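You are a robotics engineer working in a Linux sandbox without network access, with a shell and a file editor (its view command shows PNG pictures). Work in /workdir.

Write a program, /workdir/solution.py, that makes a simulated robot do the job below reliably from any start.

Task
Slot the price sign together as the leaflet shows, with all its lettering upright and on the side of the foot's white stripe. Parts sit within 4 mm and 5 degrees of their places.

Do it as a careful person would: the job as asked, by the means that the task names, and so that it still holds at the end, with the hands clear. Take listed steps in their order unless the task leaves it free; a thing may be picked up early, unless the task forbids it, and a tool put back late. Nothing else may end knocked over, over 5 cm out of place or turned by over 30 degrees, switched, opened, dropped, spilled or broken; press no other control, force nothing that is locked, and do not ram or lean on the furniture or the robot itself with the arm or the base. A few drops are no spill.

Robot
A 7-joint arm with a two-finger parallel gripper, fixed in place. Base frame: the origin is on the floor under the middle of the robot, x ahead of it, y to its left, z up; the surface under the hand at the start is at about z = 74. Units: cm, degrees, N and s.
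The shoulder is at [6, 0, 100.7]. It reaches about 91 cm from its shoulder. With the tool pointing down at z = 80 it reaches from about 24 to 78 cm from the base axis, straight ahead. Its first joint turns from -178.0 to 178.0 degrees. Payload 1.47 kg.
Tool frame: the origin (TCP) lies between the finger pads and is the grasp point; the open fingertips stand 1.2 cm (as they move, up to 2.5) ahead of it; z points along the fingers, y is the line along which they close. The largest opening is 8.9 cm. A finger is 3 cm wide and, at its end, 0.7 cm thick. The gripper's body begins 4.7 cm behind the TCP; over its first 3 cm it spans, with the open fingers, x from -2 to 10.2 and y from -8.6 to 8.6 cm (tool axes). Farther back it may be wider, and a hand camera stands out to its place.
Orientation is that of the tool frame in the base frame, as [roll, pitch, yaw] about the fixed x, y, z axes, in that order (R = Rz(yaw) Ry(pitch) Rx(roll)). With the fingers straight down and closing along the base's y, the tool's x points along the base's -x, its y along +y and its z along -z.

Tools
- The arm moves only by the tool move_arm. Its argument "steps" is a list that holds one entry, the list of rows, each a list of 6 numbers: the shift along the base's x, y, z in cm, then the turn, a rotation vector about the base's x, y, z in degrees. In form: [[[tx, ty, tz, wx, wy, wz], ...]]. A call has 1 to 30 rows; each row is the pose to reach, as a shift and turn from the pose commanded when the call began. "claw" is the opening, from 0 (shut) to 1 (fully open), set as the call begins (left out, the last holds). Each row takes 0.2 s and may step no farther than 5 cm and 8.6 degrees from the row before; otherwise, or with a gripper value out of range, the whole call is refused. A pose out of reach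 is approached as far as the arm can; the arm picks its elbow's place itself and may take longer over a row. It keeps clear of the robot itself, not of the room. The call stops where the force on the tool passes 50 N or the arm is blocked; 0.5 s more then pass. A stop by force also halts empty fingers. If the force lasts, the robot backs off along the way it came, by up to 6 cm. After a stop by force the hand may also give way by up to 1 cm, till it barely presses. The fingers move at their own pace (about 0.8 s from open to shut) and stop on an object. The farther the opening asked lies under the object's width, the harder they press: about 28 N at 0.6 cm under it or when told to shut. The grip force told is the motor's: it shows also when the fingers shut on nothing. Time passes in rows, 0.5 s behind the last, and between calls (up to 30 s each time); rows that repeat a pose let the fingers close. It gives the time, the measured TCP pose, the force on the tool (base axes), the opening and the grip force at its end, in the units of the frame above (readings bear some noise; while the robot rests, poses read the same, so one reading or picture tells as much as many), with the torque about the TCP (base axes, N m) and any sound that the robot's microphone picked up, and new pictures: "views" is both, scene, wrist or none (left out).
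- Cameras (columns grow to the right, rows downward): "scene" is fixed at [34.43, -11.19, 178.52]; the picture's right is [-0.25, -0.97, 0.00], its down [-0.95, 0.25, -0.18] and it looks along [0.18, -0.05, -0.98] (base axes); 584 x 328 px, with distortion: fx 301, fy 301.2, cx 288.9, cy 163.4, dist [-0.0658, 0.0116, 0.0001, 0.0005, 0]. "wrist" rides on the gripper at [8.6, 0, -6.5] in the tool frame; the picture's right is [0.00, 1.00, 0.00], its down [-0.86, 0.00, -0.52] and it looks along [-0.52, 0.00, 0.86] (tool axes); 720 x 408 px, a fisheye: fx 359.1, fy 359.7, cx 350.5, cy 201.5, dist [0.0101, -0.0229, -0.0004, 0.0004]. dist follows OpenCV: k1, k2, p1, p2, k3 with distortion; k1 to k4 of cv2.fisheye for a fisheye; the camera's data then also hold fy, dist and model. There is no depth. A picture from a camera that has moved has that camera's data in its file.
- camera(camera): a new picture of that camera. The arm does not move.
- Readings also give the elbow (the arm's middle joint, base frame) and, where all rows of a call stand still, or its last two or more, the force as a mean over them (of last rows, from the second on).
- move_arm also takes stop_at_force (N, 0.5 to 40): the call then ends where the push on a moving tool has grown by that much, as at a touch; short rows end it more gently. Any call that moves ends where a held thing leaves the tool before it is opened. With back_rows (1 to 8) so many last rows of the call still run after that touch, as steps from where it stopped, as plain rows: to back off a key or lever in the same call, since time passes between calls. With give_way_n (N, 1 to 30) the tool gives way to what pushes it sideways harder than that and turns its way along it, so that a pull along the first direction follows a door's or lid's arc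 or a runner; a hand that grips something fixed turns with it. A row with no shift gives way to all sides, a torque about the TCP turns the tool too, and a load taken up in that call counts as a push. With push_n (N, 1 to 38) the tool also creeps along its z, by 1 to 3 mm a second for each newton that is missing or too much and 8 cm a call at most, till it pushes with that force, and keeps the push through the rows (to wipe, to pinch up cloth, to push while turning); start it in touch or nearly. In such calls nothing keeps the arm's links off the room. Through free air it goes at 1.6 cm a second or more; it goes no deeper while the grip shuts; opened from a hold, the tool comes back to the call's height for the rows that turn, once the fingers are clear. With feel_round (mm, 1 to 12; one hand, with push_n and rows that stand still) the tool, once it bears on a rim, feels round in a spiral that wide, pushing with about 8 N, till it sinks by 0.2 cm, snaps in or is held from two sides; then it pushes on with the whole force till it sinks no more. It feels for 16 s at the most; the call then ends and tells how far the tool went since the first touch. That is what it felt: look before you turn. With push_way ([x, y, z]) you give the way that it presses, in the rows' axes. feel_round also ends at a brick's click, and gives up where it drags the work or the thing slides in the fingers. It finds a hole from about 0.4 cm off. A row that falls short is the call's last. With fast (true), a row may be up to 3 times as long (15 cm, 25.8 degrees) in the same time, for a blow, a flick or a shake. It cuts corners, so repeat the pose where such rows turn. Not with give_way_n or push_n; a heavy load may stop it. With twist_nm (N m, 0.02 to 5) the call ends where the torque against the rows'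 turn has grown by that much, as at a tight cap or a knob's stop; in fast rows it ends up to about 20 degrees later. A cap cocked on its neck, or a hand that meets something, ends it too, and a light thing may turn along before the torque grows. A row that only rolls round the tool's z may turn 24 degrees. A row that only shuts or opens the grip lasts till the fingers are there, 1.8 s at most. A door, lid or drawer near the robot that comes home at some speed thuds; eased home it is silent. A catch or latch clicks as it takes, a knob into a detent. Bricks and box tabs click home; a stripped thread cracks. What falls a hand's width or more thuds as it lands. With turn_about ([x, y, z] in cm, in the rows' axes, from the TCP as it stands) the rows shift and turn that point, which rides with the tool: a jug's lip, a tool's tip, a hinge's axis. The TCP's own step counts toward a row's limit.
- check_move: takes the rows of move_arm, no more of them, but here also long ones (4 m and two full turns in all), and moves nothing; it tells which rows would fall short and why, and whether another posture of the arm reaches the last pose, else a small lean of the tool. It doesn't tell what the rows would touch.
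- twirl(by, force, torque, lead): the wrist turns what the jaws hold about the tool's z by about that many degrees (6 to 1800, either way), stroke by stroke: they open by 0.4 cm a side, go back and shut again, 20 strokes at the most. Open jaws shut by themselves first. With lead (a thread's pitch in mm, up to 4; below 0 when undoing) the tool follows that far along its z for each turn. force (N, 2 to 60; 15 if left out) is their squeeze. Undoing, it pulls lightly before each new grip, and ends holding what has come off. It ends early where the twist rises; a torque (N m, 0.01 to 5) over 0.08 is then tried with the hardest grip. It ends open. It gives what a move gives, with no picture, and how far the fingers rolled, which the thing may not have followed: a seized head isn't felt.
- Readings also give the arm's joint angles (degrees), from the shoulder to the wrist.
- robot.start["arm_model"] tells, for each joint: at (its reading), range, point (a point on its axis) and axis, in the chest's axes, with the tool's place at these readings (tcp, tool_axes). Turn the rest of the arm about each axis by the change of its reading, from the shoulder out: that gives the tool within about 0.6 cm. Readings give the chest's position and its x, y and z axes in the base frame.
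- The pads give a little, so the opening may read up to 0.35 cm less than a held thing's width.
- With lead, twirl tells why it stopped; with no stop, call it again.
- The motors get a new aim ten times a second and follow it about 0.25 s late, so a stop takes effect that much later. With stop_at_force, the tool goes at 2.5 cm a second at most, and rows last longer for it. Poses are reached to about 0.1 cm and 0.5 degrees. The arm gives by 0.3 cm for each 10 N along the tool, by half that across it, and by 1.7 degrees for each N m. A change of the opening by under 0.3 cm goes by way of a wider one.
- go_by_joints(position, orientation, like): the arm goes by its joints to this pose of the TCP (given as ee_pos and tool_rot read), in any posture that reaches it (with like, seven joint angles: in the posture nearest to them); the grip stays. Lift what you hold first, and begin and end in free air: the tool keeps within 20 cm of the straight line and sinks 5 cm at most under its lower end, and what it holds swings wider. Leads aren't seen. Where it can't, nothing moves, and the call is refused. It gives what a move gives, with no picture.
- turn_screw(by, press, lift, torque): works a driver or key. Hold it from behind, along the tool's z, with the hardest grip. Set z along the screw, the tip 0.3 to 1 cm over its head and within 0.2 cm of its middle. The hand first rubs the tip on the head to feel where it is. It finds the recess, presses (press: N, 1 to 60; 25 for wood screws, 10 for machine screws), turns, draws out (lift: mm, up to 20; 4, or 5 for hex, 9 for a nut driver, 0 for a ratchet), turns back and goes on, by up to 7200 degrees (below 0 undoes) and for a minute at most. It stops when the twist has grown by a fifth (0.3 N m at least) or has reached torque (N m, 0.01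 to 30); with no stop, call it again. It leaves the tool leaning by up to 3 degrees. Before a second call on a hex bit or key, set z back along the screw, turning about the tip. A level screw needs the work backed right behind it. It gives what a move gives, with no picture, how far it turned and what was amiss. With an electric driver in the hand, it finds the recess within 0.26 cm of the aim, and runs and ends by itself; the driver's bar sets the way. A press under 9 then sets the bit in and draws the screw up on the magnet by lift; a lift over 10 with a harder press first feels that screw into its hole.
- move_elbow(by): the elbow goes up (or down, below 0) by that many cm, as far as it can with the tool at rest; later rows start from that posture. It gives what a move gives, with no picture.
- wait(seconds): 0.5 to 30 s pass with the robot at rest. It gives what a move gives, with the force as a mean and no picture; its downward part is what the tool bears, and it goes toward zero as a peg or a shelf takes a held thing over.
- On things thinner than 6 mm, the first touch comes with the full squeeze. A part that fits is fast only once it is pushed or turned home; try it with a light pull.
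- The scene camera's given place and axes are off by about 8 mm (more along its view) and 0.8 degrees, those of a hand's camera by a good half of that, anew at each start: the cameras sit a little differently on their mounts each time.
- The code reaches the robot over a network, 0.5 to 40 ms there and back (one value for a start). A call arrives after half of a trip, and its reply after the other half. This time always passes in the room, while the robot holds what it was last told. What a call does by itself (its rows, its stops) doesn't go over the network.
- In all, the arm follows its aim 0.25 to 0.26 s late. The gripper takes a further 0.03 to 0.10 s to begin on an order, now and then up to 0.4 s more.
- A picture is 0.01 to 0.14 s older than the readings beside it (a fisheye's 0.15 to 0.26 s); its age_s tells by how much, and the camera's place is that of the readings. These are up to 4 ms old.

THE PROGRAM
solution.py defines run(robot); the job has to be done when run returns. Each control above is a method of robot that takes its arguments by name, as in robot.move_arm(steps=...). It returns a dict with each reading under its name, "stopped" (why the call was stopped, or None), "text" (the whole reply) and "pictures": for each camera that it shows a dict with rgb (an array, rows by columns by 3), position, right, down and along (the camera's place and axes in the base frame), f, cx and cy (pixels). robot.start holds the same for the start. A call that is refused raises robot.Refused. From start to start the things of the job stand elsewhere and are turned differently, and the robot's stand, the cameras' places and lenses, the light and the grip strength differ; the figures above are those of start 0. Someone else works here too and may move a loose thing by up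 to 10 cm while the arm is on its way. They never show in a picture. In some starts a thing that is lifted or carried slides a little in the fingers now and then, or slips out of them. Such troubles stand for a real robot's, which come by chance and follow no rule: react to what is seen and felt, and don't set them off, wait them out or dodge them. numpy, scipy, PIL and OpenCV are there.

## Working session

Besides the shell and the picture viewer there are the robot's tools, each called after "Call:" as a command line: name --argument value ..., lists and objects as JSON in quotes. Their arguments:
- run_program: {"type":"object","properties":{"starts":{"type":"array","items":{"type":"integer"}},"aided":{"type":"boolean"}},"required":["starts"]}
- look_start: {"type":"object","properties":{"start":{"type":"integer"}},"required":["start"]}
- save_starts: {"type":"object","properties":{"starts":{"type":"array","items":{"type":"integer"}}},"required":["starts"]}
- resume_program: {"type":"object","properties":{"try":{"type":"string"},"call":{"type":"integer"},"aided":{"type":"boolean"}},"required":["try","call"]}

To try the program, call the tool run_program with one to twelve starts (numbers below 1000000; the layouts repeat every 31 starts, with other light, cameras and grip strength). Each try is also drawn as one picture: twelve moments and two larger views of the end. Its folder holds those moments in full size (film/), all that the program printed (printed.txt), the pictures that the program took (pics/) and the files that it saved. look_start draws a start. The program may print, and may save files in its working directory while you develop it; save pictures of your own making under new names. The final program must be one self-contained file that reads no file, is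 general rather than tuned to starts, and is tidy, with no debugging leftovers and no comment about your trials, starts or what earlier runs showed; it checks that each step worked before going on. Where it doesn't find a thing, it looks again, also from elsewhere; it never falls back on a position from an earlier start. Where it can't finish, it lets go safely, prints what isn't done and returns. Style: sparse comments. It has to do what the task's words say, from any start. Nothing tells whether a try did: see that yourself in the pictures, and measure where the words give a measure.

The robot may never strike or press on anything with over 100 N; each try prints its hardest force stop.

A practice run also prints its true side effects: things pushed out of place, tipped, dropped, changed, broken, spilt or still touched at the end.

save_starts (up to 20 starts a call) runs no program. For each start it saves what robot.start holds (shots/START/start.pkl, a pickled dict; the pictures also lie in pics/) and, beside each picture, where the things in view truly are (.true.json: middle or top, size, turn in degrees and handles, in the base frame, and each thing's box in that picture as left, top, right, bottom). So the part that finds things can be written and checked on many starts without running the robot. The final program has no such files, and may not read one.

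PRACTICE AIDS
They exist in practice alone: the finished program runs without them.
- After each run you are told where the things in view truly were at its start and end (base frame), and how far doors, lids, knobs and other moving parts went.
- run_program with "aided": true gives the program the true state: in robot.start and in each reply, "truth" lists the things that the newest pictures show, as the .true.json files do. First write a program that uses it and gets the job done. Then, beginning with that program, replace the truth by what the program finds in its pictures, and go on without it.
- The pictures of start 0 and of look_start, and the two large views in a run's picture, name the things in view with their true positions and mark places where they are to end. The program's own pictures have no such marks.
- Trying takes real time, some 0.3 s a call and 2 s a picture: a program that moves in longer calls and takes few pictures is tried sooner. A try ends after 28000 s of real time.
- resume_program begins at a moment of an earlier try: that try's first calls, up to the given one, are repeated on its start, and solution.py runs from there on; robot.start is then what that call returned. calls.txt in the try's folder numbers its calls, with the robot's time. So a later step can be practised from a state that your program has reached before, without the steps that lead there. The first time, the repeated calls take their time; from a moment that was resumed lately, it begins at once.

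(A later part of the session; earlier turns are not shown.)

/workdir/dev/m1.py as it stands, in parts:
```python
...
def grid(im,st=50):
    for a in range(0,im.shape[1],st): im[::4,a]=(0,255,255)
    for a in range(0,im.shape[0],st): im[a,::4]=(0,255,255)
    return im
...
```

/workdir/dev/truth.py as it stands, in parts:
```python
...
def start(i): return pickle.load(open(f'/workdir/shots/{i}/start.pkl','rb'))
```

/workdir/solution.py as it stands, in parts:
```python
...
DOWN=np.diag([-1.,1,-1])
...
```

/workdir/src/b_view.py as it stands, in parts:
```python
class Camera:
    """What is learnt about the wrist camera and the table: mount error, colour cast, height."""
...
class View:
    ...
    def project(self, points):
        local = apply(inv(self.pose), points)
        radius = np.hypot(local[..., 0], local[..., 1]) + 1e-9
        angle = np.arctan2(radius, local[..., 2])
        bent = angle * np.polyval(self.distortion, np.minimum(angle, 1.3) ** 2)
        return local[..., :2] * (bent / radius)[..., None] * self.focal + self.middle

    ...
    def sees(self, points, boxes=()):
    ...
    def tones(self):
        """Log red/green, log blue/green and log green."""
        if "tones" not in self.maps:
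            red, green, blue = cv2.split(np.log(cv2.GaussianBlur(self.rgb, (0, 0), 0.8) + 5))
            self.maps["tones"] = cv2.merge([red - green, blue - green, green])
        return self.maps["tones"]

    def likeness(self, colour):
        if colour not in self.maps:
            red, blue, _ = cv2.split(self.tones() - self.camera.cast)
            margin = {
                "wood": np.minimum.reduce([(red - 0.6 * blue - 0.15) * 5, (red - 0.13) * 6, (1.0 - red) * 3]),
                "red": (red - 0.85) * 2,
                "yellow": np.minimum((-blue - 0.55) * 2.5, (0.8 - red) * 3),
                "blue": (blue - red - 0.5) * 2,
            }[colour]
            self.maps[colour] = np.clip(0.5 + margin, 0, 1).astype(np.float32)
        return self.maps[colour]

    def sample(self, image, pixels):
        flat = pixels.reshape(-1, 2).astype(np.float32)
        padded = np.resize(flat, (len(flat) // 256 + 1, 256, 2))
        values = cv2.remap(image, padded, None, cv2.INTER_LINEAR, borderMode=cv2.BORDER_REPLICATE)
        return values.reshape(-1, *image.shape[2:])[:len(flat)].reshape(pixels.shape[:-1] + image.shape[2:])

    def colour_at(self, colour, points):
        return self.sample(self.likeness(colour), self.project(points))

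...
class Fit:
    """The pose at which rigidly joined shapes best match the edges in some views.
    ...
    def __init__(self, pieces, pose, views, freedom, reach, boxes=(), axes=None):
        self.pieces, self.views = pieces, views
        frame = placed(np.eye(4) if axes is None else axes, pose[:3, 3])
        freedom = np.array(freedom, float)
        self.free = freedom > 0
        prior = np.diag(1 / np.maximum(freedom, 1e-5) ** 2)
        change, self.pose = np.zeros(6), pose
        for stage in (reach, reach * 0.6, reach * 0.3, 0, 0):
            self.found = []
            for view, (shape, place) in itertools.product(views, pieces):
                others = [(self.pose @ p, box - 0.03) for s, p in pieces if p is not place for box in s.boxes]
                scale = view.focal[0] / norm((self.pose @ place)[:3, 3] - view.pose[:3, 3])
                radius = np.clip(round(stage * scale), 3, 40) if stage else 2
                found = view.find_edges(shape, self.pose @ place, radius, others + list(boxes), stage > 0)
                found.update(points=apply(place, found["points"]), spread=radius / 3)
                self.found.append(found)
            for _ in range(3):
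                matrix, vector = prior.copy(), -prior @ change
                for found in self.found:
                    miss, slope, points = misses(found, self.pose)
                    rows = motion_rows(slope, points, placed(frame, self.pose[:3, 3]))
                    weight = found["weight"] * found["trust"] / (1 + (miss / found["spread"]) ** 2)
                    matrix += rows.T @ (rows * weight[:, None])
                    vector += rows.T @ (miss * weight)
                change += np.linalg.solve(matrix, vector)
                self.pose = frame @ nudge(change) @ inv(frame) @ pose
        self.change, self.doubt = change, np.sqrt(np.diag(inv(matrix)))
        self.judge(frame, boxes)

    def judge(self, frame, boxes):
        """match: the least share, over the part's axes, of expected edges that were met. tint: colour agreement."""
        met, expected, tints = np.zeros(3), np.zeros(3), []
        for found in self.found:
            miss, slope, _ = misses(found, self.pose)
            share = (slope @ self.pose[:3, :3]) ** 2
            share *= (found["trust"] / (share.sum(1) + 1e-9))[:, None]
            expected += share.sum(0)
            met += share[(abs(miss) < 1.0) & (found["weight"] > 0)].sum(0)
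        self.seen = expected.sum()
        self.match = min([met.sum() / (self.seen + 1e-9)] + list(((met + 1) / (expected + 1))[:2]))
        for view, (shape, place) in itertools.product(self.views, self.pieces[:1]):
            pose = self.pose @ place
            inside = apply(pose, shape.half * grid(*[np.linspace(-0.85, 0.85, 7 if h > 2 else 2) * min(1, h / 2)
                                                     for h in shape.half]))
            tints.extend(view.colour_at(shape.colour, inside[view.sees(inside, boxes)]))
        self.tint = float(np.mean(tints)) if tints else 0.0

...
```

```bash
cd /workdir; python3 - <<'EOF'
import re
s=open('src/a_geom.py').read()
old=s[s.index('class Shape:'):s.index('FOOT = Shape')]
new='''class Shape:
    """A box, perhaps with a chamfered tenon at each end, and sample points along its edges."""

    def __init__(self, colour, half, step, tenon=None):
        self.colour, self.half = colour, np.array(half)
        self.boxes = [self.half]
        self.edges = self.box_edges(self.half, step)
        if tenon:
            stem, tip = np.array(tenon) - [0, 0, 0.3], np.array(tenon) - [0.17, 0.17, 0]
            self.boxes += [stem, tip]
            body, stem, tip = self.edges, self.box_edges(stem, step), self.box_edges(tip, step / 1.5)
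            self.edges = np.vstack([body[(body[:, 1, 1] == 0) | (abs(body[:, 0, 1]) > 0.65)],
                                    stem[(stem[:, 1, 2] == 1) & (abs(stem[:, 0, 2]) > half[2] + 0.1)],
                                    tip[tip[:, 1, 2] == 0]])
        self.corners = np.vstack([grid(*[(-h, h) for h in box]) for box in self.boxes])

    @staticmethod
    def box_edges(half, step):
        """Rows of point, direction and the normals of the two faces that meet there."""
        samples = []
        for axis, a, b in itertools.product(range(3), (-1, 1), (-1, 1)):
            along, one, two = np.roll(np.eye(3), -axis, 0)
            for s in np.linspace(0.15 - half[axis], half[axis] - 0.15, max(4, int(2 * half[axis] / step))):
                samples.append([along * s + (one * a + two * b) * half, along, one * a, two * b])
        return np.array(samples)


'''
s=s.replace(old,new)
open('src/a_geom.py','w').write(s)
s=open('src/b_view.py').read()
s=s.replace("list(((met + 1) / (expected + 1))[:2]))","list((met + 1) / (expected + 1)))")
s=s.replace("        self.free = freedom > 0\n","")
s=s.replace('''                "blue": (blue - red - 0.5) * 2,
''','''                "blue": (blue - red - 0.5) * 2,
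                "table": np.minimum(0.13 - red, 0.2 - abs(blue)) * 8,
''')
open('src/b_view.py','w').write(s)
EOF
cat > src/c_search.py <<'EOF'


CELL = 0.4
AREA_X, AREA_Y = np.arange(18, 92, CELL), np.arange(-82, 50, CELL)
ON_TABLE = (3, 3, 0, 0, 0, 6)


def footprint_map(views, colour, heights, boxes):
    """For each table cell, how well an upright column there shows the colour in all views."""
    cells = grid(AREA_X, AREA_Y)
    total, weight = np.full(len(cells), 3e-6), np.full(len(cells), 1e-5)
    for view in views:
        columns = [np.c_[cells, np.full(len(cells), z)] for z in heights]
        trust = view.sees(columns[-1], boxes) / ((columns[-1] - view.pose[:3, 3]) ** 2).sum(1)
        total += trust * np.min([view.colour_at(colour, column) for column in columns], 0)
        weight += trust
    return (total / weight).reshape(len(AREA_X), -1).astype(np.float32)


def blank_out(chart, boxes, margin):
    for pose, half in boxes:
        corners = apply(pose, grid(*[(-h - margin, h + margin) for h in half]))
        cells = np.round((corners[:, 1::-1] - [AREA_Y[0], AREA_X[0]]) / CELL).astype(np.int32)
        cv2.fillConvexPoly(chart, cv2.convexHull(cells), 0.1)


def rectangles(chart, half, count):
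    """The best places (x, y, yaw) for a rectangle on the chart, with nothing like it just around."""
    size = int((norm(half) + 2) / CELL)
    offsets = grid(*[np.arange(-size, size + 1) * CELL] * 2)
    best, yaws = np.full(chart.shape, -1.0), np.zeros(chart.shape)
    for yaw in np.arange(0, 180, 3 if max(half) > 10 else 5):
        outside = (abs(offsets @ turn("z", yaw)[:2, :2]) - half).max(1).reshape(2 * size + 1, -1)
        inner, ring = np.clip(0.5 - outside / CELL, 0, 1), (outside > 0.6) & (outside < 1.6)
        score = cv2.filter2D(chart, -1, (inner / inner.sum() - ring / ring.sum()).astype(np.float32))
        yaws[score > best] = yaw
        best = np.maximum(best, score)
    for _ in range(count):
        i, j = np.unravel_index(best.argmax(), best.shape)
        if best[i, j] < 0.2:
            return
        yield AREA_X[i], AREA_Y[j], yaws[i, j]
        cv2.circle(best, (int(j), int(i)), int(max(2.5, max(half) / 2) / CELL), -1.0, -1)


def search(views, shape, attitude, floor, taken, screens, count=4):
    """Fits of the shape resting in this attitude at height floor, away from the boxes already taken."""
    extent = abs(attitude[:3, :3]) @ shape.half
    top = floor + 2 * extent[2]
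    chart = footprint_map(views, shape.colour, (max(floor + 0.2, top - 2.9), top - 0.2), screens)
    blank_out(chart, taken, 0.3)
    for x, y, yaw in rectangles(chart, extent[:2], count):
        pose = shift(x, y, floor + extent[2]) @ turn("z", yaw) @ attitude
        yield Fit([(shape, np.eye(4))], pose, views, ON_TABLE, 1.2, list(taken) + list(screens))


def face_marks(view, shape, pose, boxes):
    """How strongly the face on the part's -y stands out as lettered; None if this view doesn't tell."""
    width = min(6.0, shape.half[0] - 1.9)
    points = apply(pose, grid(np.arange(-width, width, 0.12), [-shape.half[1] - 0.01], np.arange(-1.0, 1.2, 0.12)))
    points = points[view.sees(points, list(boxes) + [(pose, shape.half)])]
    if len(points) < 250:
        return None
    middle = points.mean(0)
    along, up = view.project(middle + pose[:3, [0, 2]].T) - view.project(middle)
    if abs(along[0] * up[1] - along[1] * up[0]) < 2.6 * max(norm(along), norm(up)):
        return None
    tone = view.sample(view.tones(), view.project(points))[:, 2]
    return float(np.percentile(abs(tone - np.median(tone)), 96))
EOF
cat > src/d_arm.py <<'EOF'


def hand_points(opening):
    """Points on the hand in the tool frame, each standing for a ball: (points, radii)."""
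    side, tip = opening / 2, finger_reach(opening)
    groups = [
        (grid((-1.15, 0, 1.15), (-side - 0.35, side + 0.35), np.linspace(0, tip - 0.35, 3)), 0.35),
        (grid((-0.7, 0.7), (-side - 1.0, side + 1.0), (-1.2, -2.4)), 0.9),
        (grid((-1, 1), (-side - 2.6, side + 2.6), (-4.2, -6.0)), 1.4),
        (grid((-1.7, 0, 1.7), (-3.2, 0, 3.2), (-8.6, -11, -13.5)), 2.1),
        (grid((5, 7, 9), (-1, 1), (-7.6, -9.8)), 2.0),
        (grid([0], [0], np.arange(-17, -28, -2.5)), 5.0),
    ]
    return np.vstack([p for p, _ in groups]), np.concatenate([np.full(len(p), r) for p, r in groups])


def gap_to(points, radii, boxes):
    gap = 99.0
    for pose, half in boxes:
        beyond = abs(apply(inv(pose), points)) - half
        gap = min(gap, (norm(np.maximum(beyond, 0), axis=1) + np.minimum(beyond.max(1), 0) - radii).min())
    return gap


class Arm:
    def __init__(self, robot, camera):
        self.robot, self.camera = robot, camera
        model = robot.start["arm_model"]
        self.zero, self.range = np.array(model["at"]), np.array(model["range"])
        self.pivots, self.axes = np.array(model["point"]), np.array(model["axis"])
        self.axes /= norm(self.axes, axis=1)[:, None]
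        self.chest, self.home = shift(*robot.start["chest position"]), shift(*model["tcp"])
        self.chest[:3, :3], self.home[:3, :3] = np.array(robot.start["chest axes"]).T, np.array(model["tool_axes"]).T
        self.shoulder = apply(self.chest, self.pivots[1])
        self.span = norm(self.pivots[3] - self.pivots[1]) + norm(self.pivots[5] - self.pivots[3])
        self.wrist = apply(inv(self.home), self.pivots[5])
        self.load = np.zeros((0, 3))
        self.ceiling = TABLE + 21.5
        self.read(robot.start)
        self.aim = self.tool

    def read(self, reply):
        self.tool = shift(*reply["ee_pos"])
        self.tool[:3, :3] = Rotation.from_euler("xyz", reply["tool_rot"], degrees=True).as_matrix()
        self.joints, self.opening = np.array(reply["joint angles"]), reply["gripper_width"]
        self.force = np.array(reply.get("mean force", reply["force"]))
        self.stopped = reply["stopped"]
        if self.stopped:
            self.aim = self.tool
        return reply

    def forward(self, joints):
        rotation, origin, pivots, axes = self.chest[:3, :3], self.chest[:3, 3], [], []
        turns = Rotation.from_rotvec(self.axes * (joints - self.zero)[:, None], degrees=True).as_matrix()
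        for step, pivot, axis in zip(turns, self.pivots, self.axes):
            pivots.append(rotation @ pivot + origin)
            axes.append(rotation @ axis)
            origin, rotation = origin + rotation @ (pivot - step @ pivot), rotation @ step
        pose = shift(*origin)
        pose[:3, :3] = rotation
        return pose @ self.home, np.array(pivots), np.array(axes)

    def solve(self, tool, joints):
        for _ in range(40):
            pose, pivots, axes = self.forward(joints)
            error = np.r_[tool[:3, 3] - pose[:3, 3], np.radians(turn_between(pose, tool)) * 30]
            if norm(error) < 0.03:
                return joints
            jacobian = np.vstack([np.cross(axes, pose[:3, 3] - pivots).T, axes.T * 30])
            step = np.degrees(jacobian.T @ np.linalg.solve(jacobian @ jacobian.T + np.eye(6), error))
            joints = np.clip(joints + step * min(1, 25 / abs(step).max()), self.range[:, 0] + 8, self.range[:, 1] - 8)
        return None

    def slack(self, tool):
        """How much farther (cm) the arm could stretch at this pose."""
        local = apply(inv(tool), self.shoulder)
        return self.span - np.hypot(norm(local[:2]) - norm(self.wrist[:2]), local[2] - self.wrist[2])

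    def strain(self, joints):
        middle, half = self.range.mean(1), np.ptp(self.range, axis=1) / 2
        return (2 * (((joints - middle) / half) ** 6).sum() + (joints[2] / 130) ** 2 + (joints[4] / 250) ** 2
                + 0.4 * np.exp(-(joints[5] / 18) ** 2) + max(0, joints[3] - 155) / 6 + max(0, 24 - joints[3]))

    def link_points(self, joints):
        pivots = self.forward(joints)[1]
        return np.linspace(pivots[3], pivots[5], 7), np.full(7, 6.5)

    def posture(self, tool, boxes=()):
        """The easiest joint angles for this pose and their cost; (None, inf) if there are none."""
        best = None, np.inf
        if self.slack(tool) < 0.2:
            return best
        bearing = np.degrees(np.arctan2(*(tool[:3, 3] - self.shoulder)[1::-1]))
        for swivel, roll in itertools.product((-45, 0, 45), (-110, 0, 110)):
            joints = self.solve(tool, np.array([bearing - swivel, 15, swivel, 100, 0, 65, roll]))
            if joints is not None:
                points, radii = self.link_points(joints)
                gap = min(gap_to(points, radii, boxes), (points[:, 2] - radii).min() - self.camera.table)
                cost = self.strain(joints) + abs(joints - self.joints).max() / 900 + max(0, 3 - gap)
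                best = min(best, (joints, cost), key=lambda option: option[1])
        return best

    def outline(self, tool):
        points, radii = hand_points(self.opening)
        return apply(tool, np.vstack([points, self.load])), np.r_[radii, np.zeros(len(self.load))]

    def headroom(self, tool):
        points, radii = self.outline(tool)
        return (points[:, 2] - radii).min() - self.ceiling

    def within_reach(self, tool, slack):
        inward = np.r_[(self.shoulder - tool[:3, 3])[:2], 0]
        for _ in range(120):
            if self.slack(tool) >= slack:
                break
            tool = shift(*inward / norm(inward) * 0.25) @ tool
        return tool

    def ladder(self, tool):
        """Poses from this one up to the travelling height, drawn in only as far as the reach needs."""
        rise, slack = max(0.0, 0.5 - self.headroom(tool)), min(self.slack(tool), 3.0)
        heights = np.linspace(0, rise, int(rise / 4) + 2)[1:]
        return [self.within_reach(shift(z=h) @ tool, min(3.0, slack + 0.15 * h)) for h in heights]

    def send(self, rows, opening=None, look=False, **options):
        if opening is not None:
            options["claw"] = float(np.clip(opening / 8.88, 0, 1))
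        if look:
            options["views"] = "wrist"
        reply = self.read(self.robot.move_arm(steps=[[[float(v) for v in row] for row in rows]], **options))
        return View(self.camera, reply["pictures"]["wrist"], self.tool, self.opening) if look else None

    def move(self, *path, guard=None, rest=0, opening=None, look=False, pace=4.5):
        """Go straight through these poses. With a guard (N) a touch ends the move, else it is trouble."""
        poses, last = [], self.aim
        for pose in path:
            step, angle = pose[:3, 3] - last[:3, 3], turn_between(last, pose)
            count = max(1, int(np.ceil(max(norm(step) / pace, norm(angle) / 8))))
            poses += [placed(spin(angle * k / count) @ last, last[:3, 3] + step * k / count) for k in range(1, count + 1)]
            last = pose
        poses += [last] * (2 if look else rest)
        view, options = None, {"stop_at_force": guard} if guard else {}
        for first in range(0, len(poses), 30):
            rows = [np.r_[p[:3, 3] - self.aim[:3, 3], turn_between(self.aim, p)] for p in poses[first:first + 30]]
            self.aim = poses[first:first + 30][-1]
            view = self.send(rows, opening, look and first + 30 >= len(poses), **options)
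            if self.stopped:
                if guard and "force" in self.stopped:
                    break
                raise Trouble("the arm was stopped: " + self.stopped)
        return view

    def slide(self, offset, **options):
        return self.move(shift(*offset) @ self.aim, **options)

    def settle(self, target, point=(0, 0, 0), tolerance=0.06):
        """Trim the aim till this point of the tool frame is where the target pose puts it."""
        point = np.array(point, float)
        for _ in range(4):
            error, angle = apply(target, point) - apply(self.tool, point), turn_between(self.tool, target)
            if norm(angle) > 0.55:
                self.move(placed(spin(angle) @ self.aim, self.aim[:3, 3] + target[:3, 3] - self.tool[:3, 3]), rest=1)
            elif norm(error[:2]) > tolerance or abs(error[2]) > 0.12:
                self.slide(error, rest=1)
            else:
                return

    def grip(self, opening, look=False):
        return self.send([np.zeros(6)] * 2, opening, look)

    def rise(self, opening=None):
        if self.headroom(self.aim) < 0:
            self.move(*self.ladder(self.aim), opening=opening)

    def swing(self, goal, splits=4):
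        """Change the posture at travelling height, by way of raised postures where the way would sag."""
        tools = [self.forward(joints)[0] for joints in np.linspace(self.joints, goal, 13)]
        line = np.linspace(tools[0][:3, 3], tools[-1][:3, 3], 13)
        heights = [tool[2, 3] for tool in tools]
        clear = (min(map(self.headroom, tools[1:])) > -1.3 and min(heights) > min(heights[0], heights[-1]) - 3
                 and norm([tool[:3, 3] for tool in tools] - line, axis=1).max() < 14
                 and max(depth_at_back(*self.outline(tool)) for tool in tools[1:-1]) < 2)
        if clear or not splits:
            angles = Rotation.from_matrix(tools[-1][:3, :3]).as_euler("xyz", degrees=True)
            try:
                self.aim, before = tools[-1], self.aim
                self.read(self.robot.go_by_joints(position=tools[-1][:3, 3].tolist(), orientation=angles.tolist(),
                                                  like=goal.tolist()))
                if self.stopped:
                    raise Trouble("the arm was stopped: " + self.stopped)
                return
            except self.robot.Refused:
                self.aim = before
                if not splits:
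                    raise Trouble("the arm found no way")
        via = tools[6]
        via = shift(z=max(0.0, line[6, 2] - via[2, 3], 1.5 - self.headroom(via))) @ via
        via = self.within_reach(shift(x=-max(0.0, depth_at_back(*self.outline(via)))) @ via, 4)
        middle = self.solve(via, (self.joints + goal) / 2)
        if middle is None:
            raise Trouble("the arm found no way")
        self.swing(middle, splits - 1)
        self.swing(goal, splits - 1)

    def travel(self, tool, joints=None, opening=None, look=False):
        """Up, over and down to this pose."""
        joints = self.posture(tool)[0] if joints is None else joints
        self.rise(opening)
        ladder = self.ladder(tool)
        for pose in [tool] + ladder:
            joints = joints if joints is None else self.solve(pose, joints)
        if joints is None:
            raise Trouble("a pose is out of reach")
        self.swing(joints)
        return self.move(*ladder[-2::-1], tool, opening=opening, look=look)


def depth_at_back(points, radii):
    """How far these balls reach into the back of the table, where the leaflet and the glasses stand."""
    return (points[:, 0] + radii - 78 - 0.35 * (points[:, 2] - TABLE)).max()
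EOF
cat > dev/rec.py <<'EOF'


class _Rec:
    def __init__(s, robot):
        import time
        s.r = robot; s.start = robot.start; s.Refused = robot.Refused; s.log = [('start', {}, robot.start)]; s.t0 = time.time()
    def __getattr__(s, name):
        def call(**kw):
            try:
                r = getattr(s.r, name)(**kw)
            except s.Refused as e:
                s.log.append((name, kw, str(e))); print('   #', name, 'REFUSED', e); raise
            s.log.append((name, kw, r))
            if 'ee_pos' in r:
                snd = [l for l in r['text'].split('\n') if l.startswith(('sound', 'heard', 'micro'))]
                print('   #%d %.1f' % (len(s.log) - 1, r['clock']), name[:4], r['ee_pos'], r['tool_rot'], [int(v) for v in r['joint angles']], 'F', r.get('mean force', r['force']), 'w', r['gripper_width'], 'PIC' if r.get('pictures') else '', (r['stopped'] or '')[:90], snd or '')
            return r
        return call
    def save(s):
        import pickle, time
        for _, _, r in s.log:
            if isinstance(r, dict):
                for p in (r.get('pictures') or {}).values():
                    if isinstance(p['rgb'], np.ndarray): p['rgb'] = cv2.imencode('.png', p['rgb'])[1].tobytes()
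        pickle.dump(s.log, open('log.pkl', 'wb'))
        print('real seconds', round(time.time() - s.t0), 'cpu', round(time.process_time()))


_run = run


def run(robot):
    np.set_printoptions(precision=2, suppress=True, linewidth=200)
    rec = _Rec(robot)
    try:
        _run(rec)
    finally:
        rec.save()
EOF
cat > dev/e1.py <<'EOF'


def camera_at(position, heading, lean):
    tool = turn("z", heading + 180) @ turn("y", lean) @ DOWN
    return placed(tool, np.array(position) - tool[:3, :3] @ LENS)


def run(robot):
    cam = Camera(); arm = Arm(robot, cam)
    for pos, h, l in (((60, 8, 116), 0, 31), ((58, -36, 116), 0, 31), ((55, -36, 106), -90, 0), ((50, 2, 106), 70, 0)):
        arm.travel(camera_at(pos, h, l), opening=8.9, look=True)
EOF
cat src/[a-d]*.py dev/e1.py dev/rec.py > solution.py
```

```text
(no output)
```

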